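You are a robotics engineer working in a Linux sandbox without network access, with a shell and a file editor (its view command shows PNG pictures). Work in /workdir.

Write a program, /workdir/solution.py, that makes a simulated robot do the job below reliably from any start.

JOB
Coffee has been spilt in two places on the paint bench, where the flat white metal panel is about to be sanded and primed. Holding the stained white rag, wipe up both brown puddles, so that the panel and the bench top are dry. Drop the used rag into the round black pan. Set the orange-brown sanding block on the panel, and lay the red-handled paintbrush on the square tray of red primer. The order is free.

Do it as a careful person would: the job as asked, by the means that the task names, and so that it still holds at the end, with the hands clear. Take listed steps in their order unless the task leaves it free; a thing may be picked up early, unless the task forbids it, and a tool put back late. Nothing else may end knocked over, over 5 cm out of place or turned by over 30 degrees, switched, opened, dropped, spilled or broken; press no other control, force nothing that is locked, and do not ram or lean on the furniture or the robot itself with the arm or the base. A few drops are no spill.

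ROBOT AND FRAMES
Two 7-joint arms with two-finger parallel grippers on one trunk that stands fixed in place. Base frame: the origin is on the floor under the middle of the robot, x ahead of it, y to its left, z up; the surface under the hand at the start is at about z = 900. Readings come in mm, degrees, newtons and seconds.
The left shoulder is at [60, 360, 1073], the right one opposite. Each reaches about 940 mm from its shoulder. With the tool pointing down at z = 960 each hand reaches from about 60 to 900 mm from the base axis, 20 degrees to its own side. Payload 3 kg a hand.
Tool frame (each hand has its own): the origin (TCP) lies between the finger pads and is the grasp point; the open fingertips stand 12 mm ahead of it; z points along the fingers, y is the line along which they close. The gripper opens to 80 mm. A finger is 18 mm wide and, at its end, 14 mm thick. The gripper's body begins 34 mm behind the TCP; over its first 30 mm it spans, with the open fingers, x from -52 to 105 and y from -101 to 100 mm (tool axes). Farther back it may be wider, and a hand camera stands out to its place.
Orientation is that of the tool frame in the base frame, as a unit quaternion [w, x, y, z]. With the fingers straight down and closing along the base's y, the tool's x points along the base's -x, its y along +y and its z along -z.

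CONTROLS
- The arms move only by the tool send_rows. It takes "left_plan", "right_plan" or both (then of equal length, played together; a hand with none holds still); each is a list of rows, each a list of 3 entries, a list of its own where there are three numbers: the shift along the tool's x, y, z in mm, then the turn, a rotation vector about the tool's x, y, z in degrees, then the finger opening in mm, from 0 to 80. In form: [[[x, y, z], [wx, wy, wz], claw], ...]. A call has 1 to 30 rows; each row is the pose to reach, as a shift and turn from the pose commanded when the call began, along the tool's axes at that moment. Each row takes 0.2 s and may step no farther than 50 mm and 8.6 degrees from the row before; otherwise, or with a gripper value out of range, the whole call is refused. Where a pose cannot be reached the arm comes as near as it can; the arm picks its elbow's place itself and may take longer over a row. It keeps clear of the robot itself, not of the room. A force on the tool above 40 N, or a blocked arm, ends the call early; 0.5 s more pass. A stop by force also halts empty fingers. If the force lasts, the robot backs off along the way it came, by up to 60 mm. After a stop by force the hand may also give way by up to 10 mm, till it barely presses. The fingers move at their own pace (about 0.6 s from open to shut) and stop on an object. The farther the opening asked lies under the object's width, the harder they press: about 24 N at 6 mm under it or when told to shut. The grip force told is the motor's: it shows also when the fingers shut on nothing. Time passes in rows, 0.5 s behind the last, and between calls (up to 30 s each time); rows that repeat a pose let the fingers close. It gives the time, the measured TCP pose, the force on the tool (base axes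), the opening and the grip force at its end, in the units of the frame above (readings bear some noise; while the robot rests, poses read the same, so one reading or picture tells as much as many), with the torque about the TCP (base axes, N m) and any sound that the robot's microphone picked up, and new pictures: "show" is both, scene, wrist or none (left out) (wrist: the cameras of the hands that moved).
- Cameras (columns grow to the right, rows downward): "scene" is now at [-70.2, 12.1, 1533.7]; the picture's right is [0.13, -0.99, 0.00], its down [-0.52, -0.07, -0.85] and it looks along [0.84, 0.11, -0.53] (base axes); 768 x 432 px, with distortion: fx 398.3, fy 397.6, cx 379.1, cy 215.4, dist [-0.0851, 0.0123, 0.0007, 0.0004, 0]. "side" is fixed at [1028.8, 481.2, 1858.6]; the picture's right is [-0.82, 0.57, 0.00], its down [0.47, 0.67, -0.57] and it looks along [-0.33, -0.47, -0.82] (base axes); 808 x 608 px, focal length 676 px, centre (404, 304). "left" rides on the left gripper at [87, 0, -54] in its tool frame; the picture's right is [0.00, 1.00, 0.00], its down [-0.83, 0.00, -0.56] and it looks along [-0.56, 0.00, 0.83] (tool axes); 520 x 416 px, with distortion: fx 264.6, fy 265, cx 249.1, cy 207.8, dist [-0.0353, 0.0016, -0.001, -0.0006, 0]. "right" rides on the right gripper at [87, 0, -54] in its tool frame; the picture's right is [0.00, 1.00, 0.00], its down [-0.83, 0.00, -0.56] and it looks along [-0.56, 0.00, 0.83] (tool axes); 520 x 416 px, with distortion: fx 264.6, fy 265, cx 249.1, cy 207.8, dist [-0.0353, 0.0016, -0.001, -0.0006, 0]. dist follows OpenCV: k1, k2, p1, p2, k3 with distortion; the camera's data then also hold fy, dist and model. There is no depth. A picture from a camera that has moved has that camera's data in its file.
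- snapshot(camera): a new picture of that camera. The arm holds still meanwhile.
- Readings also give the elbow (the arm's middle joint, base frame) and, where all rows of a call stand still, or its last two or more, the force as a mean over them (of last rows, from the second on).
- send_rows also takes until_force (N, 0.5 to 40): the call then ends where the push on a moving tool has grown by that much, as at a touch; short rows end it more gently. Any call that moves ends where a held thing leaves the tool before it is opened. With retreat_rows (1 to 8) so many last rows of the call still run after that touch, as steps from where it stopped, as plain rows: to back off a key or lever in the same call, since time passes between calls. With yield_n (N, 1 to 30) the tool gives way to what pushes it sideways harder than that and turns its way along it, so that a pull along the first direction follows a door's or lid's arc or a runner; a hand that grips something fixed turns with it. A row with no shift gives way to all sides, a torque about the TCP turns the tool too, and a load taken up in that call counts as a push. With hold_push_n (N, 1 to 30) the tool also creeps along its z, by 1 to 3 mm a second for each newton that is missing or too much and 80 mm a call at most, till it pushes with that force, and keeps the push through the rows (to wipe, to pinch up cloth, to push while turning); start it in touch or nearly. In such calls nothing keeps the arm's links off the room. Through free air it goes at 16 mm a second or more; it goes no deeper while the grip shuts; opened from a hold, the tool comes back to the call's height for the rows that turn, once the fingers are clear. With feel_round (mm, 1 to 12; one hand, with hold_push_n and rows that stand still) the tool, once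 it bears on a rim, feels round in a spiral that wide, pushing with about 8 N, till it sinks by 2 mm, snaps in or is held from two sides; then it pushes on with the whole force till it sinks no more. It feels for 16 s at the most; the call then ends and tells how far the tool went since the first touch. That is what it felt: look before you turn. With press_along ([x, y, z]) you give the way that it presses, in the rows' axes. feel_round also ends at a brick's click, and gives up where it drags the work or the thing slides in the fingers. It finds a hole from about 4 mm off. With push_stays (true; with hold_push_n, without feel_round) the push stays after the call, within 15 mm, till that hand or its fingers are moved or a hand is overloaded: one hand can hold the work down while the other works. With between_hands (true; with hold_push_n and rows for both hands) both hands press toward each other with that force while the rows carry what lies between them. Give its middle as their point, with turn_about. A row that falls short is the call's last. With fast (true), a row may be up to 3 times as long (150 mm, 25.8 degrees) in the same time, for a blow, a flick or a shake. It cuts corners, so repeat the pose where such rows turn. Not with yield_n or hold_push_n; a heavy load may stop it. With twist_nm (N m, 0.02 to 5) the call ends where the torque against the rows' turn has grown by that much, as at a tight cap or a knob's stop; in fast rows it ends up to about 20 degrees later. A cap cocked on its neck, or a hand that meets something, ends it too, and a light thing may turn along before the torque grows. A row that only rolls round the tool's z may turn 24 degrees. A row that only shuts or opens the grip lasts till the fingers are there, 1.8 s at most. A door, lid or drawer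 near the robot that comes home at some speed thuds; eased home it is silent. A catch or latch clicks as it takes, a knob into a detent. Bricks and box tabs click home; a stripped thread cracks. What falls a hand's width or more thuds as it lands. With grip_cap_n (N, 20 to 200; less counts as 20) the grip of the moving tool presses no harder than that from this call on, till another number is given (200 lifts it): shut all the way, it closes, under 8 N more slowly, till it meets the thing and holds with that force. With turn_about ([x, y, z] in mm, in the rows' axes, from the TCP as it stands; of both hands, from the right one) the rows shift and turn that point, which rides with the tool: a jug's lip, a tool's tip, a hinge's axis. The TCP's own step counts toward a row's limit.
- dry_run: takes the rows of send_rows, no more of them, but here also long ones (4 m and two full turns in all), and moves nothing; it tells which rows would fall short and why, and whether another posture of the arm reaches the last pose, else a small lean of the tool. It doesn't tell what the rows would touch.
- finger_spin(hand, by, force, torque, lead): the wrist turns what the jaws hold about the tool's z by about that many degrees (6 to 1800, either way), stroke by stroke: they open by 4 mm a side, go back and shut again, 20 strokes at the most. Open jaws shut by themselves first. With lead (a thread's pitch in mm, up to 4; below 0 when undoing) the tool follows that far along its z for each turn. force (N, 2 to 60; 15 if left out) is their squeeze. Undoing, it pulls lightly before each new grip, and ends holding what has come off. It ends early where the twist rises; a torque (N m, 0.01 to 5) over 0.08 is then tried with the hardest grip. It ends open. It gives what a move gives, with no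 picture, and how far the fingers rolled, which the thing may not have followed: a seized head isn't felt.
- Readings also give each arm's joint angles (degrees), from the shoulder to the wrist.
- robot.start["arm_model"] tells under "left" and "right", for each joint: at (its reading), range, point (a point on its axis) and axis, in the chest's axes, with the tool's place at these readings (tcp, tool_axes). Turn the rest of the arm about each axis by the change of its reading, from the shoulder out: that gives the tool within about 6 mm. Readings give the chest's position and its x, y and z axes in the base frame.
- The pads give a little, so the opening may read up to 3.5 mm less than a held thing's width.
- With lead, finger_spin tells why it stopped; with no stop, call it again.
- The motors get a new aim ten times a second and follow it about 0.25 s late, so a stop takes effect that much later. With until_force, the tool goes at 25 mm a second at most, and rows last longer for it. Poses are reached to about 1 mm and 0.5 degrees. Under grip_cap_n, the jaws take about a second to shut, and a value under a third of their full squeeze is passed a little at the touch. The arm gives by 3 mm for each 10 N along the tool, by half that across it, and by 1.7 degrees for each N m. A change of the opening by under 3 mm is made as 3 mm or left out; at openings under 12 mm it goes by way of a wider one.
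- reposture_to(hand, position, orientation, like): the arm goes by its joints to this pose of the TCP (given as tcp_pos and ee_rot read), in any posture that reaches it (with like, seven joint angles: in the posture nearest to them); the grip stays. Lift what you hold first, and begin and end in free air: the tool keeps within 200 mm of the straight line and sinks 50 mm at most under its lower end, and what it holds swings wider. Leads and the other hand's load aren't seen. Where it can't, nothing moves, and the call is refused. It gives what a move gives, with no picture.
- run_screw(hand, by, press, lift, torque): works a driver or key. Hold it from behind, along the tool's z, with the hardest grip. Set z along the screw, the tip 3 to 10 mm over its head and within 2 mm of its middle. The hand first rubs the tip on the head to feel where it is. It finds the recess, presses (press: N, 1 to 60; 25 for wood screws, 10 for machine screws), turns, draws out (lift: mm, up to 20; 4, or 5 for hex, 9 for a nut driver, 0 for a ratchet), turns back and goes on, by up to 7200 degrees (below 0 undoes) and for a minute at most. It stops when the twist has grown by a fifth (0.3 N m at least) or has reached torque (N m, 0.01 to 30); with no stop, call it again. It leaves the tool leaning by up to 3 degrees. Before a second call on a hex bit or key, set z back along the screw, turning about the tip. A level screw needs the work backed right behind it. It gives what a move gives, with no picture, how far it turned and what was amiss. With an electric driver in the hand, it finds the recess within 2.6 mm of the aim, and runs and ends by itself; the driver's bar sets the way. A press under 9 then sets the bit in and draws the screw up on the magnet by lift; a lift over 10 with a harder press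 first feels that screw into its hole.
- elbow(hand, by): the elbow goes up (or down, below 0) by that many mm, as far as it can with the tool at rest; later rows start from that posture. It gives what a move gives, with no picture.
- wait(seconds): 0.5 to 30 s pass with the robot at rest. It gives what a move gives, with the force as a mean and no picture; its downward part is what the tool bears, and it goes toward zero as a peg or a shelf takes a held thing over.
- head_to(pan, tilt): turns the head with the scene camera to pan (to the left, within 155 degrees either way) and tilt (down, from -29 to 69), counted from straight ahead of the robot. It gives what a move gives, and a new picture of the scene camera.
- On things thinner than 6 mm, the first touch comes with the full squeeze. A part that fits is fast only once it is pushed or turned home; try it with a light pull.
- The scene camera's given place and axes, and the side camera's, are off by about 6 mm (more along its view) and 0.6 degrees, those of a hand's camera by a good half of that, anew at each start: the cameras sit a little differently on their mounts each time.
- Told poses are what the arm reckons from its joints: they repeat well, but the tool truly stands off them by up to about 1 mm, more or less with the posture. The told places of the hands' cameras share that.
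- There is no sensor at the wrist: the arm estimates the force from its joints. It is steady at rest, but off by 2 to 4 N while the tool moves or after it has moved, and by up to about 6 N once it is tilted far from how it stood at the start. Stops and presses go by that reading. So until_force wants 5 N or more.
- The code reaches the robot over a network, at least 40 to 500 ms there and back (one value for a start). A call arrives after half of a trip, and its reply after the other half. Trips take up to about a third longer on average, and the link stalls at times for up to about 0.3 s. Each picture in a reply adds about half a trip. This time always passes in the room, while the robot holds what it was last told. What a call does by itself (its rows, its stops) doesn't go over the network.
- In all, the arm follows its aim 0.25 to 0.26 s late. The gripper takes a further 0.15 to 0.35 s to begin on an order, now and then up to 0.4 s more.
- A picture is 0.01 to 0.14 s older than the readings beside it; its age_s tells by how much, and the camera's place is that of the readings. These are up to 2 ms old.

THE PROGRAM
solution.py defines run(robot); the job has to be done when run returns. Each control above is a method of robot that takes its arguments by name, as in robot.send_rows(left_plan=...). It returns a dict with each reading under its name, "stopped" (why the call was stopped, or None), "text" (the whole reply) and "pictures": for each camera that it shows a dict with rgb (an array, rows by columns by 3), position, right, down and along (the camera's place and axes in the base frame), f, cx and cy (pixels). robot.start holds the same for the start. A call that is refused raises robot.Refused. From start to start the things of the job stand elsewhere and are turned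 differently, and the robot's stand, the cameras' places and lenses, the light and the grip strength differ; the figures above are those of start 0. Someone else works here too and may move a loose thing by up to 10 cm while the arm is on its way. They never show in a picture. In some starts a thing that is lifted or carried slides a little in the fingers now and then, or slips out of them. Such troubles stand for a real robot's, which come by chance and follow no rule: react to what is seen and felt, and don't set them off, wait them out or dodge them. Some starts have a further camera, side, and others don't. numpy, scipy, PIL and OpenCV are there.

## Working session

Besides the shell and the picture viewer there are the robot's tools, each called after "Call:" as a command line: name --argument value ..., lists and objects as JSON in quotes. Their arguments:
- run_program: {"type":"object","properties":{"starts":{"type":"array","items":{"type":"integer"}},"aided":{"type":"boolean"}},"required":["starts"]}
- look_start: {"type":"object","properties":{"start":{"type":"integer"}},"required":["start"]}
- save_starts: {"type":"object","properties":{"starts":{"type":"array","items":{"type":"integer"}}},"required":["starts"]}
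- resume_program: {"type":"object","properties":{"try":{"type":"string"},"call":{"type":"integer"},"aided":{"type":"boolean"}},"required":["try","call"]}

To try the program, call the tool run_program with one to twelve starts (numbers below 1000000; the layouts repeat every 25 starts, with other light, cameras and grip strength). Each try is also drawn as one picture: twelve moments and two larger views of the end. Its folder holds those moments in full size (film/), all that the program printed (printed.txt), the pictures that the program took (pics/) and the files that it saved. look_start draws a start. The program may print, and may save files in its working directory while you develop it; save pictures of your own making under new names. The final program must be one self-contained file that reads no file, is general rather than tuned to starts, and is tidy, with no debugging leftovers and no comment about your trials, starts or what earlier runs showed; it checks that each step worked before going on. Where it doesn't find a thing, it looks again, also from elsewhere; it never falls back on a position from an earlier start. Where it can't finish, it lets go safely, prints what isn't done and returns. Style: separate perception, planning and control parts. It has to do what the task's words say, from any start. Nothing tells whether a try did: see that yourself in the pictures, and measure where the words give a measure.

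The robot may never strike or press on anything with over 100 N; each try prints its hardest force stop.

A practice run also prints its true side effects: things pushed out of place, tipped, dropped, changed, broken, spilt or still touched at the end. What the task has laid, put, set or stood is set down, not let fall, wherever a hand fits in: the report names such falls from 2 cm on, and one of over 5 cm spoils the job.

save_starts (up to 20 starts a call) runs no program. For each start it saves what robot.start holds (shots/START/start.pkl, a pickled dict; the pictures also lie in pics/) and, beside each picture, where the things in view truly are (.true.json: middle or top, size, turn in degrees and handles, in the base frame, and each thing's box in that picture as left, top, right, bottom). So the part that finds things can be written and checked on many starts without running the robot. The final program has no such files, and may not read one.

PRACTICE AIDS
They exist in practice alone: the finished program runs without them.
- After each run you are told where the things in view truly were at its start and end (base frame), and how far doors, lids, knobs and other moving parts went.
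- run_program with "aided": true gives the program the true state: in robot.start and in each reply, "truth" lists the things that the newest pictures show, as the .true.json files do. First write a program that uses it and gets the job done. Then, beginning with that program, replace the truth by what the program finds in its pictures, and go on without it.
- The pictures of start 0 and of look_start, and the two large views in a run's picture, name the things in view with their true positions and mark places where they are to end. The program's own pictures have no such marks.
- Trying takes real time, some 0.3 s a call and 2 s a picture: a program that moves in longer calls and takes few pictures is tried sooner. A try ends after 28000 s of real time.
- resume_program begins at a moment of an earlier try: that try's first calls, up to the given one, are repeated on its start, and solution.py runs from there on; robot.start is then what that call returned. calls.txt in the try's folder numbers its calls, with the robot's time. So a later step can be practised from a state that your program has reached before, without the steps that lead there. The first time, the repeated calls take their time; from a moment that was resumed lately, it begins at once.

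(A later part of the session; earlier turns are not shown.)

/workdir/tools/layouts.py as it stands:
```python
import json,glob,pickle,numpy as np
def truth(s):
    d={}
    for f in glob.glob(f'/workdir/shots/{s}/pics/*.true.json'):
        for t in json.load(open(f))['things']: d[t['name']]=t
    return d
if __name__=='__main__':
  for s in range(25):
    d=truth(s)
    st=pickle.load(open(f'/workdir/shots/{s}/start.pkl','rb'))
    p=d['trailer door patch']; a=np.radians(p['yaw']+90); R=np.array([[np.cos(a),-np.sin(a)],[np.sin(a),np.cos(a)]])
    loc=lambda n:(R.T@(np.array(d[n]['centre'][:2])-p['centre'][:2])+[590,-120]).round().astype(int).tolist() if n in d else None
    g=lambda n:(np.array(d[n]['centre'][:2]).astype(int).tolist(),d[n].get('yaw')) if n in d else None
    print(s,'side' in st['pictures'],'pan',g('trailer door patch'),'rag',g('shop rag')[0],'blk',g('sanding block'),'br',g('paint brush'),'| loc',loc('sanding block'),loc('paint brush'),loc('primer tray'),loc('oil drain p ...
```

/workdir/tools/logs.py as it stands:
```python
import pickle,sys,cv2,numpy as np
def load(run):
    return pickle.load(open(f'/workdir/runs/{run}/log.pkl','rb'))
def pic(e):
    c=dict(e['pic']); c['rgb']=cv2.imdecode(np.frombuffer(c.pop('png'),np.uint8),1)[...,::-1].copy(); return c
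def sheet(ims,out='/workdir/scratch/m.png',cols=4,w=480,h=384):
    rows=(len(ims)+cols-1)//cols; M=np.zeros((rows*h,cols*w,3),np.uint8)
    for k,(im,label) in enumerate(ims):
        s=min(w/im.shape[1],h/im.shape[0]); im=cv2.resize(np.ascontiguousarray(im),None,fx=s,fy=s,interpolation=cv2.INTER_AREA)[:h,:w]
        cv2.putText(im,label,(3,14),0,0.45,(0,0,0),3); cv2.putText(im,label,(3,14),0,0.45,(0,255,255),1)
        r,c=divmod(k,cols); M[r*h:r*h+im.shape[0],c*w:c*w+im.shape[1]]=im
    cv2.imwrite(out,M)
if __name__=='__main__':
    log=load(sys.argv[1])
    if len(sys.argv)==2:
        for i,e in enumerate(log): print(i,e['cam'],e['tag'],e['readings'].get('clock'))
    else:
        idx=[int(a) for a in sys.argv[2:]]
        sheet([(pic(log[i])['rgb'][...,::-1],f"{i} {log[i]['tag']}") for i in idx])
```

Call:
run_program --starts '[51,55,52,58,59,63]' --aided true

```text
start 51: the program ran to its end; ended at 438 s after 178 calls; force stops 0; side effects: none; picture: runs/016_start51/film.png
truly, at the start (base frame, mm): shop rag middle [970.0, -251.0, 901.0], its own corners [[867.0, -179.0, 901.0], [900.0, -353.0, 901.0], [1070.0, -318.0, 903.0], [1042.0, -150.0, 901.0]], 100% lying open; oil drain pan middle [770.0, -310.0, 930.0], turned 90.0 degrees; sanding block middle [648.0, 377.0, 915.0], turned 42.0 degrees; trailer door patch middle [590.0, -120.0, 906.0], turned -90.0 degrees; paint brush middle [487.0, 281.0, 908.0], turned 83.0 degrees; primer tray middle [710.0, 180.0, 908.0], turned 90.0 degrees; paint mixer lid middle [907.0, 480.0, 1157.0], turned to -0.0 degrees (shut 0.0, open 100.0)
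truly, at the end (base frame, mm): shop rag middle [762.0, -307.0, 922.0], its own corners [[734.0, -260.0, 905.0], [717.0, -320.0, 906.0], [782.0, -339.0, 905.0], [797.0, -314.0, 905.0]], 28% lying open; oil drain pan middle [770.0, -310.0, 930.0], turned 90.0 degrees; sanding block middle [589.0, -122.0, 927.0], turned -90.0 degrees; trailer door patch middle [590.0, -120.0, 906.0], turned -90.0 degrees; paint brush middle [708.0, 184.0, 924.0], turned 91.0 degrees; primer tray middle [710.0, 180.0, 908.0], turned 90.0 degrees
truly, parts that move: paint mixer lid turns from 0 (shut) to 100 (open) degrees: -0 at the start, -0 to -0 on the way, -0 at the end; spray gun trigger turns from 0 (shut) to 22 (open) degrees: -0 at the start, -0 to -0 on the way, -0 at the end; paint mixer timer dial turns from 0 (shut) to 180 (open) degrees: 0 at the start, 0 to 0 on the way, 0 at the end; paint bench disc drawer slides from 0 (shut) to 359 (open) mm: 0 at the start, 0 to 0 on the way, 0 at the end; paint bench buckle drawer slides from 0 (shut) to 359 (open) mm: 0 at the start, 0 to 0 on the way, 0 at the end
budget {'rag': np.int64(14), 'sanding block': np.int64(6), 'paintbrush': np.int64(8)}
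  [DROP] rag 57.8 [ 922.3 -237.5 1053.   169.9   33.2   -5.8]
Setback: the rag is not in the fingers
  [DROP] sanding block 292.0 [626.7 378.4 948.6  41.8   0.1   0. ]
Setback: the sanding block is not in the fingers
  [moved] None put/pick_up/locate:tray sanding block [648. 377. 915.] [624. 376. 915.]
  [DROP] paintbrush 325.3 [555.3 267.5 960.5 -94.9  -0.1  -0.1]
Setback: the paintbrush is not in the fingers
  [moved] None put/pick_up/locate:panel sanding block [624. 376. 915.] [636. 385. 915.]
  [moved] None put/pick_up/locate:panel paint brush [487. 281. 908.] [539. 255. 908.]
UNDONE [] 437.7

start 55: the program ran to its end; ended at 1113 s after 482 calls; force stops 0; side effects: none; picture: runs/016_start55/film.png
truly, at the start (base frame, mm): shop rag middle [756.0, -263.0, 901.0], its own corners [[734.0, -139.0, 901.0], [634.0, -285.0, 901.0], [779.0, -381.0, 903.0], [878.0, -243.0, 901.0]], 100% lying open; oil drain pan middle [573.0, -163.0, 930.0], turned 45.0 degrees; sanding block middle [895.0, 375.0, 915.0], turned -116.0 degrees; trailer door patch middle [580.0, 99.0, 906.0], turned -135.0 degrees; paint brush middle [716.0, 397.0, 908.0], turned -143.0 degrees; primer tray middle [877.0, 226.0, 908.0], turned 45.0 degrees
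truly, at the end (base frame, mm): shop rag middle [566.0, -159.0, 922.0], its own corners [[516.0, -188.0, 905.0], [519.0, -193.0, 905.0], [599.0, -126.0, 905.0], [584.0, -104.0, 905.0]], 31% lying open; oil drain pan middle [573.0, -163.0, 930.0], turned 45.0 degrees; sanding block middle [583.0, 97.0, 927.0], turned -134.0 degrees; trailer door patch middle [580.0, 99.0, 906.0], turned -135.0 degrees; paint brush middle [880.0, 226.0, 923.0], turned -165.0 degrees; primer tray middle [877.0, 226.0, 908.0], turned 45.0 degrees
truly, parts that move: spray gun trigger turns from 0 (shut) to 22 (open) degrees: -0 at the start, -0 to -0 on the way, -0 at the end; paint mixer lid turns from 0 (shut) to 100 (open) degrees: -0 at the start, -0 to -0 on the way, -0 at the end; paint bench disc drawer slides from 0 (shut) to 359 (open) mm: 0 at the start, 0 to 0 on the way, 0 at the end; paint bench buckle drawer slides from 0 (shut) to 359 (open) mm: 0 at the start, 0 to 0 on the way, 0 at the end; paint mixer timer dial turns from 0 (shut) to 180 (open) degrees: 0 at the start, 0 to 0 on the way, 0 at the end
budget {'rag': np.int64(21), 'sanding block': np.int64(9), 'paintbrush': np.int64(14)}
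  [stop] 54.2 stopped in row 3 (right hand): the held thing left the tool; the commanded pose is now the measured one
Setback: the rag is not in the fingers
  [DROP] rag 93.0 [ 760.5 -238.7 1058.6  180.1   -0.2    0.1]
Setback: the rag is not in the fingers
Setback: the fingers met something on their way down to the rag
  [DROP] sanding block 327.3 [ 799.5  274.3  949.8 -122.4   15.9   25.2]
Setback: the sanding block is not in the fingers
  [moved] None put/pick_up/locate:tray sanding block [895. 375. 915.] [806. 298. 915.]
  [DROP] paintbrush 355.3 [ 744.4  241.5  962.1 -164.8   14.4    3.9]
Setback: the paintbrush is not in the fingers
  [moved] None put/pick_up/locate:panel paint brush [716. 397. 908.] [755. 212. 917.]
  [moved] None put/pick_up/locate:sanding block sanding block [807. 299. 915.] [755. 371. 915.]
Setback: the paintbrush is not on the tray
Setback: the paintbrush cannot be made out
Setback: the left hand did not get there: None
Setback: the paintbrush cannot be made out
Setback: the paintbrush cannot be made out
Setback: the paintbrush cannot be made out
Setback: the paintbrush cannot be made out
Setback: the paintbrush cannot be made out
UNDONE ['the paintbrush is not on the tray'] 1113.0

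start 52: the program ran to its end; ended at 506 s after 206 calls; force stops 0; side effects: none; picture: runs/016_start52/film.png
truly, at the start (base frame, mm): shop rag middle [721.0, -369.0, 901.0], its own corners [[698.0, -245.0, 901.0], [599.0, -391.0, 901.0], [743.0, -487.0, 903.0], [843.0, -349.0, 901.0]], 100% lying open; oil drain pan middle [537.0, -269.0, 930.0], turned 45.0 degrees; sanding block middle [952.0, 426.0, 915.0], turned -83.0 degrees; trailer door patch middle [544.0, -7.0, 906.0], turned -135.0 degrees; paint brush middle [713.0, 187.0, 908.0], turned 39.0 degrees; primer tray middle [841.0, 120.0, 908.0], turned 45.0 degrees
truly, at the end (base frame, mm): shop rag middle [516.0, -264.0, 924.0], its own corners [[565.0, -266.0, 905.0], [477.0, -273.0, 905.0], [523.0, -290.0, 905.0], [529.0, -268.0, 905.0]], 25% lying open; oil drain pan middle [537.0, -269.0, 930.0], turned 45.0 degrees; sanding block middle [545.0, -10.0, 927.0], turned -136.0 degrees; trailer door patch middle [545.0, -8.0, 906.0], turned -135.0 degrees; paint brush middle [839.0, 120.0, 923.0], turned 15.0 degrees; primer tray middle [841.0, 120.0, 908.0], turned 45.0 degrees
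truly, parts that move: spray gun trigger turns from 0 (shut) to 22 (open) degrees: -0 at the start, -0 to -0 on the way, -0 at the end; paint mixer timer dial turns from 0 (shut) to 180 (open) degrees: 0 at the start, 0 to 0 on the way, 0 at the end; paint bench disc drawer slides from 0 (shut) to 359 (open) mm: 0 at the start, 0 to 0 on the way, 0 at the end; paint mixer lid turns from 0 (shut) to 100 (open) degrees: -0 at the start, -0 to -0 on the way, -0 at the end; paint bench buckle drawer slides from 0 (shut) to 359 (open) mm: 0 at the start, 0 to 0 on the way, 0 at the end
budget {'rag': np.int64(111), 'sanding block': np.int64(12), 'paintbrush': np.int64(11)}
  [stop] 55.0 stopped in row 3 (right hand): the held thing left the tool; the commanded pose is now the measured one
Setback: the rag is not in the fingers
  [DROP] rag 121.0 [565.9  19.9 929.6 184.4  -0.    0.2]
Setback: the rag is not in the fingers
  [moved] None put/pick_up/locate:sanding block sanding block [952. 426. 915.] [848. 351. 915.]
  [DROP] sanding block 360.4 [ 739.4  233.2  951.3 -101.    -2.5  -13.7]
Setback: the sanding block is not in the fingers
  [moved] None put/pick_up/locate:tray sanding block [848. 351. 915.] [736. 255. 927.]
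  [DROP] paintbrush 395.0 [ 789.5   89.9  961.2 -150.5    6.5    3.8]
Setback: the paintbrush is not in the fingers
  [moved] None put/pick_up/locate:panel sanding block [736. 255. 927.] [743. 269. 915.]
  [moved] None put/pick_up/locate:panel paint brush [713. 185. 908.] [842. 122. 923.]
UNDONE [] 506.0

start 58: the program ran to its end; ended at 456 s after 170 calls; force stops 0; side effects: none; picture: runs/016_start58/film.png
truly, at the start (base frame, mm): shop rag middle [721.0, -298.0, 901.0], its own corners [[698.0, -175.0, 901.0], [599.0, -320.0, 901.0], [743.0, -417.0, 903.0], [843.0, -278.0, 901.0]], 100% lying open; oil drain pan middle [537.0, -198.0, 930.0], turned 45.0 degrees; sanding block middle [914.0, 396.0, 915.0], turned 73.0 degrees; trailer door patch middle [544.0, 64.0, 906.0], turned -135.0 degrees; paint brush middle [829.0, 464.0, 908.0], turned -137.0 degrees; primer tray middle [841.0, 191.0, 908.0], turned 45.0 degrees
truly, at the end (base frame, mm): shop rag middle [546.0, -172.0, 925.0], its own corners [[481.0, -181.0, 905.0], [473.0, -188.0, 907.0], [579.0, -169.0, 905.0], [547.0, -157.0, 905.0]], 30% lying open; oil drain pan middle [537.0, -198.0, 930.0], turned 45.0 degrees; sanding block middle [544.0, 60.0, 927.0], turned 45.0 degrees; trailer door patch middle [544.0, 64.0, 906.0], turned -135.0 degrees; paint brush middle [846.0, 191.0, 923.0], turned -150.0 degrees; primer tray middle [841.0, 191.0, 908.0], turned 45.0 degrees
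truly, parts that move: spray gun trigger turns from 0 (shut) to 22 (open) degrees: -0 at the start, -0 to -0 on the way, -0 at the end; paint mixer lid turns from 0 (shut) to 100 (open) degrees: -0 at the start, -0 to -0 on the way, -0 at the end; paint mixer timer dial turns from 0 (shut) to 180 (open) degrees: 0 at the start, 0 to 0 on the way, 0 at the end; paint bench disc drawer slides from 0 (shut) to 359 (open) mm: 0 at the start, 0 to 0 on the way, 0 at the end; paint bench buckle drawer slides from 0 (shut) to 359 (open) mm: 0 at the start, 0 to 0 on the way, 0 at the end
budget {'rag': np.int64(42), 'sanding block': np.int64(21), 'paintbrush': np.int64(21)}
  [DROP] rag 71.2 [ 546.6   61.9 1039.7  190.1   -0.4    0.1]
Setback: the rag is not in the fingers
  [moved] None put/pick_up/locate:sanding block sanding block [914. 396. 915.] [869. 364. 915.]
  [DROP] sanding block 347.1 [ 581.2   97.1  958.5 -132.4   15.1   16.6]
Setback: the sanding block is not in the fingers
  [moved] None put/pick_up/locate:tray sanding block [869. 364. 915.] [581.  97. 927.]
UNDONE [] 455.6

start 59: the program ran to its end; ended at 1016 s after 410 calls; force stops 0; side effects: none; picture: runs/016_start59/film.png
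truly, at the start (base frame, mm): shop rag middle [721.0, -298.0, 901.0], its own corners [[698.0, -175.0, 901.0], [599.0, -320.0, 901.0], [743.0, -417.0, 903.0], [843.0, -278.0, 901.0]], 100% lying open; oil drain pan middle [537.0, -198.0, 930.0], turned 45.0 degrees; sanding block middle [926.0, 493.0, 915.0], turned 28.0 degrees; trailer door patch middle [544.0, 64.0, 906.0], turned -135.0 degrees; paint brush middle [689.0, 295.0, 908.0], turned -67.0 degrees; primer tray middle [841.0, 191.0, 908.0], turned 45.0 degrees
truly, at the end (base frame, mm): shop rag middle [456.0, -255.0, 918.0], its own corners [[422.0, -245.0, 816.0], [469.0, -299.0, 884.0], [515.0, -228.0, 924.0], [461.0, -243.0, 901.0]], 22% lying open; oil drain pan middle [537.0, -198.0, 930.0], turned 45.0 degrees; sanding block middle [548.0, 60.0, 927.0], turned 45.0 degrees; trailer door patch middle [544.0, 64.0, 906.0], turned -135.0 degrees; paint brush middle [781.0, 247.0, 915.0], turned -132.0 degrees; primer tray middle [841.0, 191.0, 908.0], turned 45.0 degrees
truly, parts that move: spray gun trigger turns from 0 (shut) to 22 (open) degrees: -0 at the start, -0 to -0 on the way, -0 at the end; paint mixer lid turns from 0 (shut) to 100 (open) degrees: -0 at the start, -0 to -0 on the way, -0 at the end; paint mixer timer dial turns from 0 (shut) to 180 (open) degrees: 0 at the start, 0 to 0 on the way, 0 at the end; paint bench disc drawer slides from 0 (shut) to 359 (open) mm: 0 at the start, 0 to 0 on the way, 0 at the end; paint bench buckle drawer slides from 0 (shut) to 359 (open) mm: 0 at the start, 0 to 0 on the way, 0 at the end
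budget {'rag': np.int64(150), 'sanding block': np.int64(13), 'paintbrush': np.int64(18)}
  [DROP] rag 94.6 [576.7  32.8 930.8  -5.4  -0.2  -0.1]
Setback: the rag is not in the fingers
Setback: the rag is not in the pan
Setback: the rag is nowhere to be seen
Setback: the rag is nowhere to be seen
  [changed] rag 514.3
Setback: the rag is nowhere to be seen
  [moved] None put/pick_up/approach:sanding block sanding block [926. 493. 915.] [835. 455. 915.]
  [changed] sanding block 605.9
  [DROP] sanding block 629.8 [ 780.9  377.1 1038.8 -149.2    6.4    3.8]
Setback: the sanding block is not in the fingers
  [moved] None put/pick_up/locate:tray sanding block [835. 455. 915.] [772. 372. 915.]
  [DROP] paintbrush 662.1 [ 786.1  216.5  996.6 -131.8    3.8    3.6]
Setback: the paintbrush is not in the fingers
  [moved] None put/pick_up/locate:panel paint brush [689. 295. 908.] [784. 246. 915.]
Setback: the fingertips missed the paintbrush
  [changed] paintbrush 769.7
Setback: the fingertips missed the paintbrush
  [changed] paintbrush 825.0
Setback: the fingertips missed the paintbrush
Setback: the fingertips missed the paintbrush
Setback: the fingertips missed the paintbrush
Setback: the fingertips missed the paintbrush
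Setback: the fingertips missed the paintbrush
Setback: the fingertips missed the paintbrush
UNDONE ['the rag is not in the pan', 'the paintbrush is not on the tray'] 1015.8

start 63: the program ran to its end; ended at 791 s after 306 calls; force stops 0; side effects: sander tipped; sander was dropped, not set down; sanding block was let fall 6 cm into its place; picture: runs/016_start63/film.png
truly, at the start (base frame, mm): shop rag middle [721.0, -227.0, 901.0], its own corners [[698.0, -104.0, 901.0], [599.0, -250.0, 901.0], [743.0, -346.0, 903.0], [843.0, -207.0, 901.0]], 100% lying open; oil drain pan middle [537.0, -127.0, 930.0], turned 45.0 degrees; sanding block middle [902.0, 500.0, 915.0], turned -145.0 degrees; trailer door patch middle [544.0, 134.0, 906.0], turned -135.0 degrees; paint brush middle [708.0, 329.0, 908.0], turned -140.0 degrees; primer tray middle [841.0, 262.0, 908.0], turned 45.0 degrees
truly, at the end (base frame, mm): shop rag middle [540.0, -102.0, 925.0], its own corners [[611.0, -118.0, 905.0], [537.0, -116.0, 905.0], [475.0, -109.0, 905.0], [510.0, -143.0, 905.0]], 31% lying open; oil drain pan middle [537.0, -127.0, 930.0], turned 45.0 degrees; sanding block middle [768.0, 317.0, 923.0], turned -135.0 degrees; trailer door patch middle [545.0, 134.0, 906.0], turned -135.0 degrees; paint brush middle [845.0, 269.0, 924.0], turned 60.0 degrees; primer tray middle [841.0, 262.0, 908.0], turned 45.0 degrees
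truly, parts that move: spray gun trigger turns from 0 (shut) to 22 (open) degrees: -0 at the start, -0 to -0 on the way, -0 at the end; paint mixer timer dial turns from 0 (shut) to 180 (open) degrees: 0 at the start, 0 to 0 on the way, 0 at the end; paint mixer lid turns from 0 (shut) to 100 (open) degrees: -0 at the start, -0 to -0 on the way, -0 at the end; paint bench buckle drawer slides from 0 (shut) to 359 (open) mm: 0 at the start, 0 to 0 on the way, 0 at the end
budget {'rag': np.int64(36), 'sanding block': np.int64(16), 'paintbrush': np.int64(12)}
  [DROP] rag 73.2 [ 530.7  -14.8 1112.4  194.8    7.8    7.5]
Setback: the rag is not in the fingers
  [changed] rag 111.8
  [DROP] sanding block 349.3 [716.  320.8 993.9  38.6  11.7   9.2]
Setback: the sanding block is not in the fingers
  [moved] None put/pick_up/locate:tray sanding block [902. 500. 915.] [769. 313. 923.]
Setback: no way to draw the paintbrush nearer
Setback: the fingertips missed the sanding block
Setback: the fingertips missed the sanding block
Setback: the fingertips missed the sanding block
Setback: the fingertips missed the sanding block
  [moved] None put/pick_up/locate:paintbrush paint brush [707. 330. 908.] [740. 374. 908.]
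  [DROP] paintbrush 539.5 [794.8 365.9 961.4  -0.3  -3.3  -1.8]
Setback: the paintbrush is not in the fingers
  [moved] None put/pick_up/locate:tray paint brush [740. 374. 908.] [735. 385. 908.]
  [moved] None put/pick_up/locate:paintbrush paint brush [735. 385. 908.] [752. 437. 908.]
Setback: the fingertips missed the sanding block
Setback: the fingertips missed the sanding block
Setback: the fingertips missed the sanding block
Setback: the fingertips missed the sanding block
UNDONE ['the sanding block is not on the panel'] 790.8
```

```bash
cd /workdir; export OMP_NUM_THREADS=1; python tools/logs.py 016_start55 | sed -n 44,80p
```

```text
43 left put/pick_up/approach:paintbrush 346.8
44 left put/pick_up/locate:panel 365.8
45 left put/pick_up/locate:sanding block 371.6
46 left put/pick_up/draw_nearer/approach:sanding block/hover:sanding block 377.8
47 left put/pick_up/draw_nearer/approach:sanding block 384.7
48 left put/pick_up/locate:sanding block 397.2
49 left put/pick_up/approach:sanding block/hover:sanding block 400.7
50 left put/pick_up/approach:sanding block 406.1
51 left put 414.1
52 scene put 414.1
53 left put/is_done/locate:panel 427.1
54 left put/is_done/locate:sanding block 429.7
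55 left put/pick_up/locate:tray 432.9
56 left put/pick_up/locate:paintbrush 435.0
57 left put/pick_up/approach:paintbrush/hover:paintbrush 437.4
58 left put/pick_up/approach:paintbrush 442.6
59 left put 448.9
60 scene put 448.9
61 left put/is_done/locate:tray 457.9
62 left put/is_done/locate:paintbrush 459.6
63 left put/is_done/locate:paintbrush 463.9
64 scene put/is_done/locate:paintbrush/known:paintbrush/search/survey 476.1
65 scene put/is_done/locate:paintbrush/known:paintbrush/search/survey 478.0
66 scene put/is_done/locate:paintbrush/known:paintbrush/search/survey 479.6
67 left put/is_done/locate:paintbrush/known:paintbrush/search/survey 479.6
68 right put/is_done/locate:paintbrush/known:paintbrush/search/survey 479.6
69 left put/is_done/locate:paintbrush 487.9
70 scene put/is_done/locate:paintbrush/known:paintbrush/search/survey 495.5
71 scene put/is_done/locate:paintbrush/known:paintbrush/search/survey 497.4
72 scene put/is_done/locate:paintbrush/known:paintbrush/search/survey 499.0
73 left put/is_done/locate:paintbrush/known:paintbrush/search/survey 499.0
74 right put/is_done/locate:paintbrush/known:paintbrush/search/survey 499.0
75 left put/is_done/locate:paintbrush 506.3
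76 left put/pick_up/locate:tray 514.6
77 left put/pick_up/measure_obstacles 520.8
78 left put/pick_up/locate:paintbrush 526.8
79 left put/pick_up/locate:paintbrush 532.4
```

```bash
cd /workdir; export OMP_NUM_THREADS=1; python tools/logs.py 016_start59 | sed -n 10,50p; cat tools/trace.py
```

```text
9 right wipe_up/hand_with_rag/take_rag/measure_obstacles 20.4
10 right wipe_up/hand_with_rag/take_rag/locate:rag 25.9
11 right wipe_up/hand_with_rag/take_rag/approach:rag/hover:rag 29.9
12 right wipe_up/hand_with_rag/take_rag/approach:rag 34.7
13 right wipe_up/wet_spots 57.7
14 right wipe_up/hand_with_rag/take_rag/measure_obstacles 105.7
15 right wipe_up/hand_with_rag/take_rag/locate:rag 110.8
16 right wipe_up/hand_with_rag/take_rag/approach:rag/hover:rag 115.8
17 right wipe_up/hand_with_rag/take_rag/approach:rag 120.7
18 right wipe_up/wet_spots 139.6
19 right wipe_up/wet_spots 187.2
20 right wipe_up/wet_spots 192.4
21 right wipe_up/wet_spots 242.7
22 scene wipe_up/survey 244.3
23 scene wipe_up/survey 246.2
24 scene wipe_up/survey 247.7
25 left wipe_up/survey 247.7
26 right wipe_up/survey 247.7
27 right bin_rag/drop_rag/locate:pan 251.2
28 right bin_rag/drop_rag 254.8
29 right bin_rag/rag_is_binned 267.3
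30 right bin_rag/rag_is_binned 272.2
31 right bin_rag/rag_is_binned 278.7
32 right bin_rag/rag_is_binned 282.7
33 right bin_rag/hand_with_rag/take_rag/measure_obstacles 284.9
34 right bin_rag/hand_with_rag/take_rag/locate:rag 286.6
35 right bin_rag/hand_with_rag/take_rag/locate:rag 291.6
36 scene bin_rag/hand_with_rag/take_rag/locate:rag/known:rag/search/survey 301.8
37 scene bin_rag/hand_with_rag/take_rag/locate:rag/known:rag/search/survey 303.6
38 scene bin_rag/hand_with_rag/take_rag/locate:rag/known:rag/search/survey 305.1
39 left bin_rag/hand_with_rag/take_rag/locate:rag/known:rag/search/survey 305.1
40 right bin_rag/hand_with_rag/take_rag/locate:rag/known:rag/search/survey 305.1
41 left bin_rag/hand_with_rag/take_rag/locate:rag/known:rag/search 311.1
42 left bin_rag/hand_with_rag/take_rag/locate:rag/known:rag/search 315.8
43 left bin_rag/hand_with_rag/take_rag/locate:rag/known:rag/search 321.3
44 right bin_rag/hand_with_rag/take_rag/locate:rag/known:rag/search 332.3
45 left bin_rag/hand_with_rag/take_rag/locate:rag/known:rag/search 346.6
46 left bin_rag/hand_with_rag/take_rag/locate:rag/known:rag/search 350.8
47 right bin_rag/rag_is_binned 368.6
48 right bin_rag/rag_is_binned 374.3
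49 scene bin_rag/hand_with_rag/known:rag/search/survey 381.3
import sys; sys.path.insert(0,'/workdir/tools')
from data import *
np.set_printoptions(precision=0,suppress=True,linewidth=200)
run,name=sys.argv[1],sys.argv[2]; key=[k for k in NAMES if name in k][0]
log=load(run)
for i,e in enumerate(log):
    if len(sys.argv)>3 and not int(sys.argv[3])<=i<=int(sys.argv[4]): continue
    t=e['truths'].get(NAMES[key]); w=log[min(i+1,len(log)-1)]['world'].get(key); cam=e['cam'] if e['cam'] in('left','right') else 'left'
    print(i,e['cam'],e['tag'][-42:],e['readings'].get('clock'),'tcp',np.array(e['readings'][cam+'_tcp_pos']),'true',t and (np.array(t['centre']),t.get('yaw')),'*' if NAMES[key] in e['now'] else '','-> believed',w and (w['xy'],round(w['yaw'])))
```

```bash
cd /workdir; export OMP_NUM_THREADS=1; python tools/logs.py 016_start59 14 15 16 17 18 19 20 21 27 28 29 30; python tools/trace.py 016_start59 rag 13 32
```

```text
13 right wipe_up/wet_spots 57.7 tcp [ 580.  -59. 1202.] true (array([ 577.,  -57., 1152.]), None) * -> believed (array([577.,  33.]), -5)
14 right p/hand_with_rag/take_rag/measure_obstacles 105.7 tcp [ 553. -185. 1148.] true (array([560.,  24., 922.]), None) * -> believed (array([577.,  33.]), -5)
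15 right wipe_up/hand_with_rag/take_rag/locate:rag 110.8 tcp [ 524.   27. 1172.] true (array([560.,  24., 922.]), None) * -> believed (array([569.,  31.]), 0)
16 right d_with_rag/take_rag/approach:rag/hover:rag 115.8 tcp [ 569.   30. 1023.] true (array([560.,  24., 922.]), None) * -> believed (array([566.,  30.]), 0)
17 right ipe_up/hand_with_rag/take_rag/approach:rag 120.7 tcp [566.  30. 938.] true (array([560.,  24., 922.]), None) * -> believed None
18 right wipe_up/wet_spots 139.6 tcp [ 442.   67. 1209.] true (array([ 439.,   60., 1193.]), None) * -> believed None
19 right wipe_up/wet_spots 187.2 tcp [ 442.   66. 1210.] true (array([ 438.,   61., 1197.]), None) * -> believed None
20 right wipe_up/wet_spots 192.4 tcp [ 480.   95. 1208.] true (array([ 489.,   95., 1195.]), None) * -> believed None
21 right wipe_up/wet_spots 242.7 tcp [ 482.   95. 1209.] true (array([ 490.,   97., 1195.]), None) * -> believed None
22 scene wipe_up/survey 244.3 tcp [ 360.  390. 1303.] true (array([ 490.,   97., 1194.]), None) * -> believed None
23 scene wipe_up/survey 246.2 tcp [ 360.  390. 1303.] true (array([ 490.,   97., 1194.]), None) * -> believed None
24 scene wipe_up/survey 247.7 tcp [ 360.  390. 1303.] true (array([ 490.,   97., 1194.]), None) * -> believed None
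25 left wipe_up/survey 247.7 tcp [ 360.  390. 1303.] true (array([ 490.,   97., 1194.]), None) * -> believed None
26 right wipe_up/survey 247.7 tcp [ 482.   95. 1209.] true (array([ 490.,   97., 1194.]), None) * -> believed None
27 right bin_rag/drop_rag/locate:pan 251.2 tcp [ 440.   12. 1345.] true (array([ 443.,   10., 1327.]), None) * -> believed None
28 right bin_rag/drop_rag 254.8 tcp [ 534. -198. 1181.] true (array([ 537., -200., 1163.]), None) * -> believed (array([ 534., -197.]), 0)
29 right bin_rag/rag_is_binned 267.3 tcp [ 528. -210. 1161.] true (array([ 545., -242., 1116.]), None) * -> believed (array([ 534., -197.]), 0)
30 right bin_rag/rag_is_binned 272.2 tcp [ 418. -258. 1215.] true (array([ 456., -255.,  918.]), None) * -> believed (array([ 534., -197.]), 0)
31 right bin_rag/rag_is_binned 278.7 tcp [ 470. -232. 1150.] true (array([ 456., -255.,  918.]), None) * -> believed (array([ 534., -197.]), 0)
32 right bin_rag/rag_is_binned 282.7 tcp [ 590. -194. 1156.] true (array([ 456., -255.,  918.]), None) * -> believed (array([ 534., -197.]), 0)
```

View /workdir/scratch/m.png

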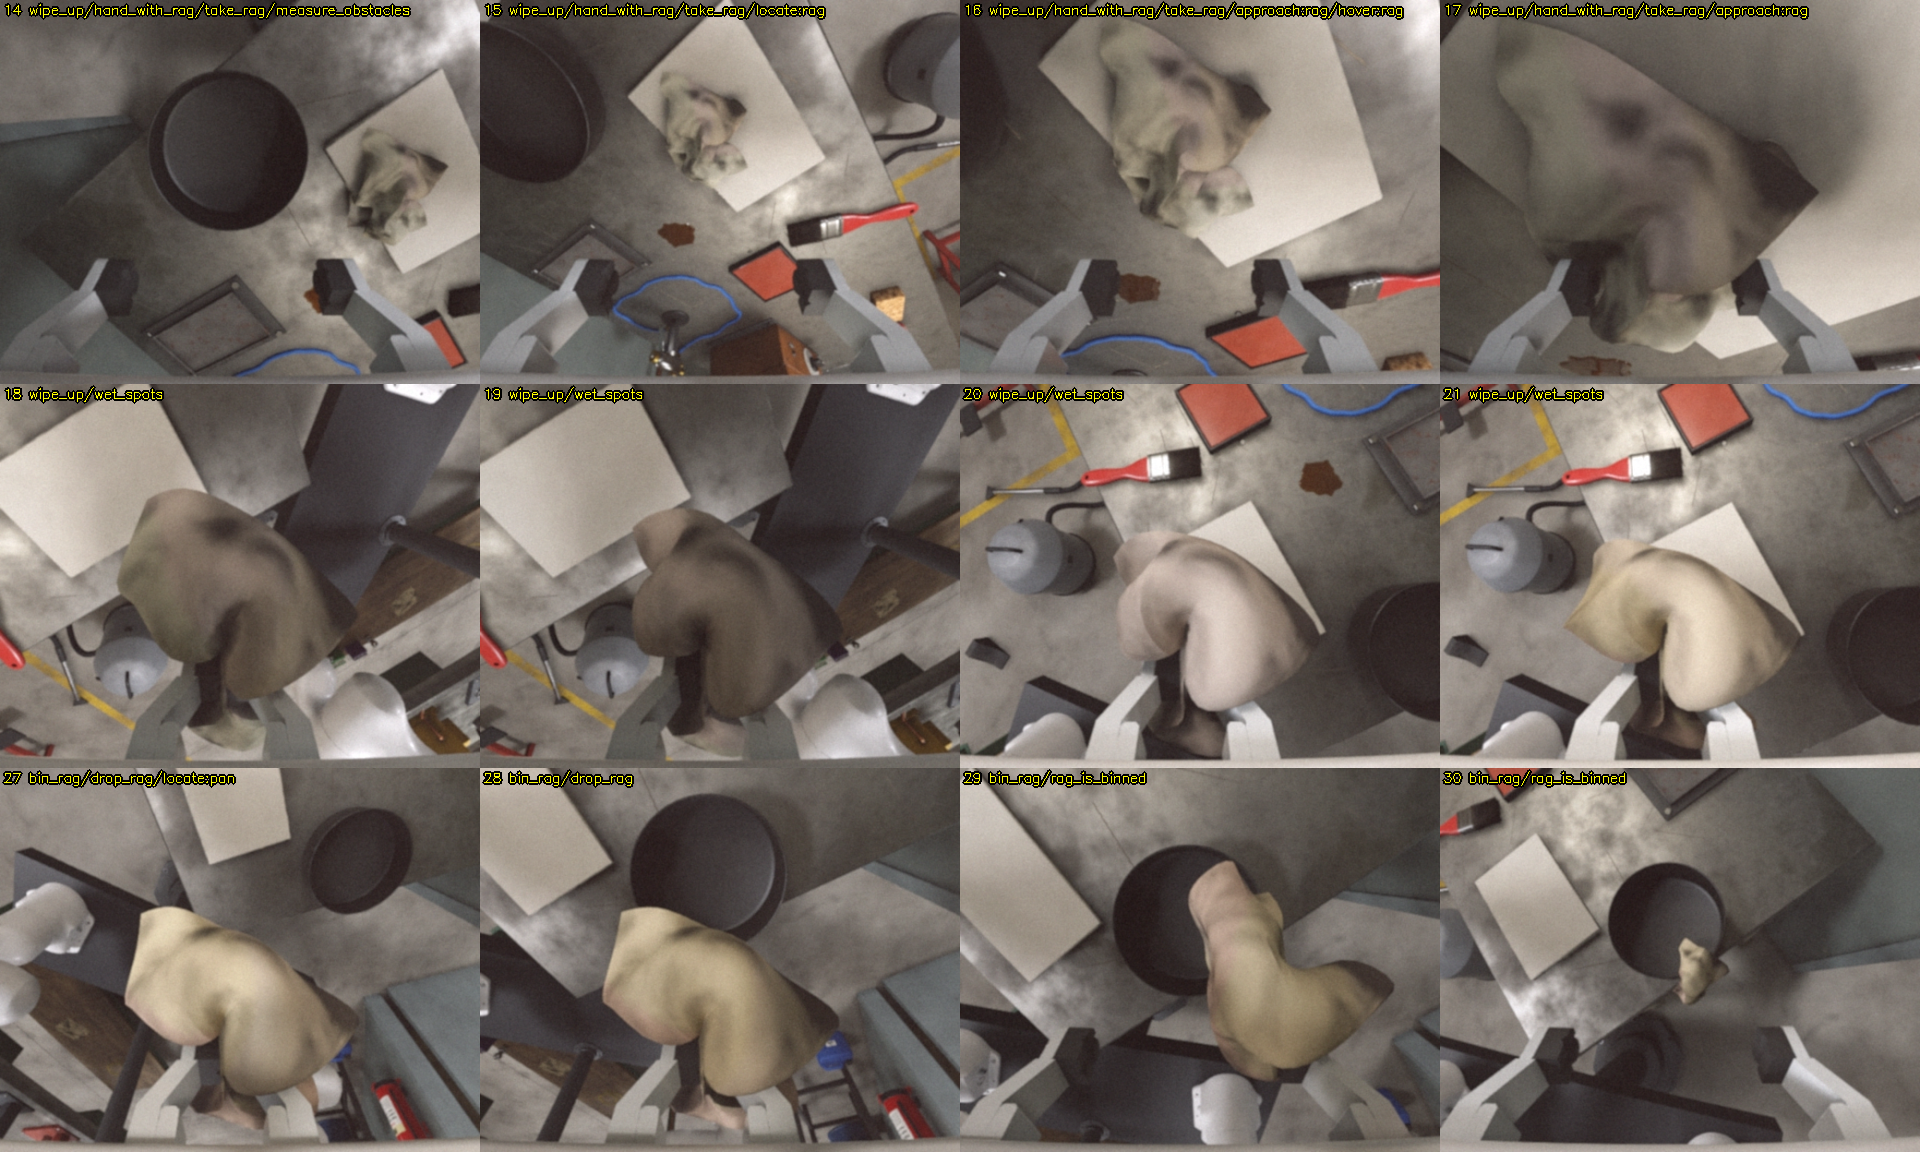

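```bash
cd /workdir; export OMP_NUM_THREADS=1; python tools/trace.py 016_start59 brush | grep -n "draw_nearer\|locate:paintbrush" | head -8;  python tools/trace.py 016_start63 block | grep "draw_nearer\|locate:sanding" | head -14; python tools/trace.py 016_start55 brush 60 80
```

```text
100:99 left put/pick_up/locate:paintbrush 641.4 tcp [ 664.  298. 1132.] true (array([689., 295., 908.]), -67.0) * -> believed (array([698., 293.]), -66)
112:111 left put/pick_up/locate:paintbrush 719.9 tcp [ 785.  242. 1131.] true (array([784., 246., 915.]), -132.0) * -> believed (array([786., 241.]), -131)
114:113 left ut/pick_up/draw_nearer/approach:paintbrush 738.2 tcp [783. 240. 943.] true (array([784., 246., 915.]), -132.0) * -> believed (array([783., 240.]), -132)
116:115 left put/pick_up/locate:paintbrush 749.9 tcp [ 769.  251. 1131.] true (array([784., 247., 915.]), -132.0) * -> believed (array([791., 246.]), -132)
118:117 left ut/pick_up/draw_nearer/approach:paintbrush 769.7 tcp [784. 243. 943.] true (array([784., 247., 915.]), -132.0) * -> believed (array([784., 243.]), -133)
119:118 left arer/approach:paintbrush/locate:paintbrush 775.9 tcp [ 770.  254. 1131.] true (array([784., 247., 915.]), -132.0) * -> believed (array([796., 251.]), -131)
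122:121 left put/pick_up/locate:paintbrush 806.0 tcp [ 768.  251. 1130.] true (array([783., 247., 915.]), -132.0) * -> believed (array([790., 246.]), -132)
124:123 left ut/pick_up/draw_nearer/approach:paintbrush 825.0 tcp [784. 243. 943.] true (array([783., 247., 915.]), -132.0) * -> believed (array([783., 242.]), -132)
35 left put/pick_up/locate:sanding block 329.7 tcp [ 854.  486. 1078.] true (array([902., 500., 915.]), -145.0) * -> believed (array([901., 500.]), 35)
41 left put/pick_up/locate:sanding block 376.2 tcp [ 751.  338. 1156.] true (array([769., 313., 923.]), -135.0) * -> believed (array([769., 313.]), 45)
43 left pick_up/draw_nearer/approach:sanding block 385.8 tcp [776. 313. 957.] true (array([769., 313., 923.]), -135.0) * -> believed (array([781., 313.]), 45)
45 left put/pick_up/locate:sanding block 401.3 tcp [ 769.  314. 1083.] true (array([770., 314., 923.]), -135.0) * -> believed (array([769., 313.]), 45)
47 left pick_up/draw_nearer/approach:sanding block 410.9 tcp [775. 312. 957.] true (array([770., 314., 923.]), -135.0) * -> believed (array([780., 312.]), 46)
49 left put/pick_up/locate:sanding block 426.5 tcp [ 768.  314. 1082.] true (array([770., 316., 923.]), -135.0) * -> believed (array([770., 316.]), 45)
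52 left pick_up/draw_nearer/approach:sanding block 439.9 tcp [774. 312. 959.] true (array([770., 316., 923.]), -135.0) * -> believed (array([779., 313.]), 45)
54 left put/pick_up/locate:sanding block 455.6 tcp [ 767.  315. 1082.] true (array([770., 316., 923.]), -135.0) * -> believed (array([770., 316.]), 45)
56 left pick_up/draw_nearer/approach:sanding block 467.3 tcp [774. 317. 957.] true (array([770., 316., 923.]), -135.0) * -> believed (array([776., 317.]), 46)
60 left ut/pick_up/draw_nearer/approach:paintbrush 502.9 tcp [705. 331. 943.] true (array([770., 317., 923.]), -135.0) * -> believed (array([776., 317.]), 46)
67 left ut/pick_up/draw_nearer/approach:paintbrush 572.3 tcp [728. 383. 942.] true (array([769., 317., 923.]), -135.0) * -> believed (array([776., 317.]), 46)
76 left put/pick_up/locate:sanding block 636.8 tcp [ 764.  320. 1084.] true (array([769., 317., 923.]), -135.0) * -> believed (array([770., 316.]), 45)
78 left pick_up/draw_nearer/approach:sanding block 659.3 tcp [773. 316. 956.] true (array([769., 317., 923.]), -135.0) * -> believed (array([772., 317.]), 45)
80 left put/pick_up/locate:sanding block 677.2 tcp [ 759.  320. 1083.] true (array([769., 317., 923.]), -135.0) * -> believed (array([769., 316.]), 45)
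60 scene put 448.9 tcp [863. 221. 962.] true (array([879., 225., 955.]), -165.0) * -> believed (array([883., 227.]), -166)
61 left put/is_done/locate:tray 457.9 tcp [ 818.  241. 1072.] true (array([880., 226., 923.]), -165.0) * -> believed (array([883., 227.]), -166)
62 left put/is_done/locate:paintbrush 459.6 tcp [ 814.  246. 1136.] true (array([880., 226., 923.]), -165.0) * -> believed (array([883., 227.]), -166)
63 left put/is_done/locate:paintbrush 463.9 tcp [ 802.  262. 1314.] true (array([880., 226., 923.]), -165.0) * -> believed None
64 scene :paintbrush/known:paintbrush/search/survey 476.1 tcp [ 361.  390. 1303.] true (array([880., 226., 923.]), -165.0) * -> believed None
65 scene :paintbrush/known:paintbrush/search/survey 478.0 tcp [ 361.  390. 1303.] true (array([880., 226., 923.]), -165.0) * -> believed None
66 scene :paintbrush/known:paintbrush/search/survey 479.6 tcp [ 361.  390. 1303.] true (array([880., 226., 923.]), -165.0) * -> believed None
67 left :paintbrush/known:paintbrush/search/survey 479.6 tcp [ 361.  390. 1303.] true (array([880., 226., 923.]), -165.0) * -> believed None
68 right :paintbrush/known:paintbrush/search/survey 479.6 tcp [ 359. -390. 1303.] true (array([880., 226., 923.]), -165.0) * -> believed (array([658., 808.]), 47)
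69 left put/is_done/locate:paintbrush 487.9 tcp [ 618.  802. 1128.] true (array([880., 226., 923.]), -165.0) * -> believed None
70 scene :paintbrush/known:paintbrush/search/survey 495.5 tcp [ 362.  389. 1303.] true (array([880., 226., 923.]), -165.0) * -> believed None
71 scene :paintbrush/known:paintbrush/search/survey 497.4 tcp [ 362.  389. 1303.] true (array([880., 226., 923.]), -165.0) * -> believed None
72 scene :paintbrush/known:paintbrush/search/survey 499.0 tcp [ 362.  389. 1303.] true (array([880., 226., 923.]), -165.0) * -> believed None
73 left :paintbrush/known:paintbrush/search/survey 499.0 tcp [ 362.  389. 1303.] true (array([880., 226., 923.]), -165.0) * -> believed None
74 right :paintbrush/known:paintbrush/search/survey 499.0 tcp [ 359. -390. 1303.] true (array([880., 226., 923.]), -165.0) * -> believed (array([1010.,  253.]), 6)
75 left put/is_done/locate:paintbrush 506.3 tcp [ 784.  294. 1250.] true (array([880., 226., 923.]), -165.0) * -> believed (array([990., 256.]), 8)
76 left put/pick_up/locate:tray 514.6 tcp [ 816.  241. 1072.] true (array([880., 226., 923.]), -165.0) * -> believed (array([990., 256.]), 8)
77 left put/pick_up/measure_obstacles 520.8 tcp [ 724.  341. 1478.] true (array([880., 226., 923.]), -165.0) * -> believed (array([990., 256.]), 8)
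78 left put/pick_up/locate:paintbrush 526.8 tcp [ 843.  295. 1278.] true (array([880., 226., 923.]), -165.0) * -> believed (array([990., 256.]), 8)
79 left put/pick_up/locate:paintbrush 532.4 tcp [ 866.  268. 1111.] true (array([880., 226., 923.]), -165.0) * -> believed None
80 scene :paintbrush/known:paintbrush/search/survey 544.0 tcp [ 360.  389. 1303.] true (array([880., 226., 923.]), -165.0) * -> believed None
```

```bash
cd /workdir; export OMP_NUM_THREADS=1; cat > scratch/v.py <<'EOF'
import sys; sys.path.insert(0,'tools')
from data import *
ims=[]
for run,idx in (('016_start59',(111,112,113)),('016_start63',(41,42,43,44)),('016_start55',(61,62,63,75,78))):
    log=load(run)
    for i in idx: ims.append((pic(log[i])['rgb'][...,::-1],f"{run} {i} {log[i]['tag'][-30:]}"))
sheet(ims)
EOF
python scratch/v.py
```

```text
(no output)
```

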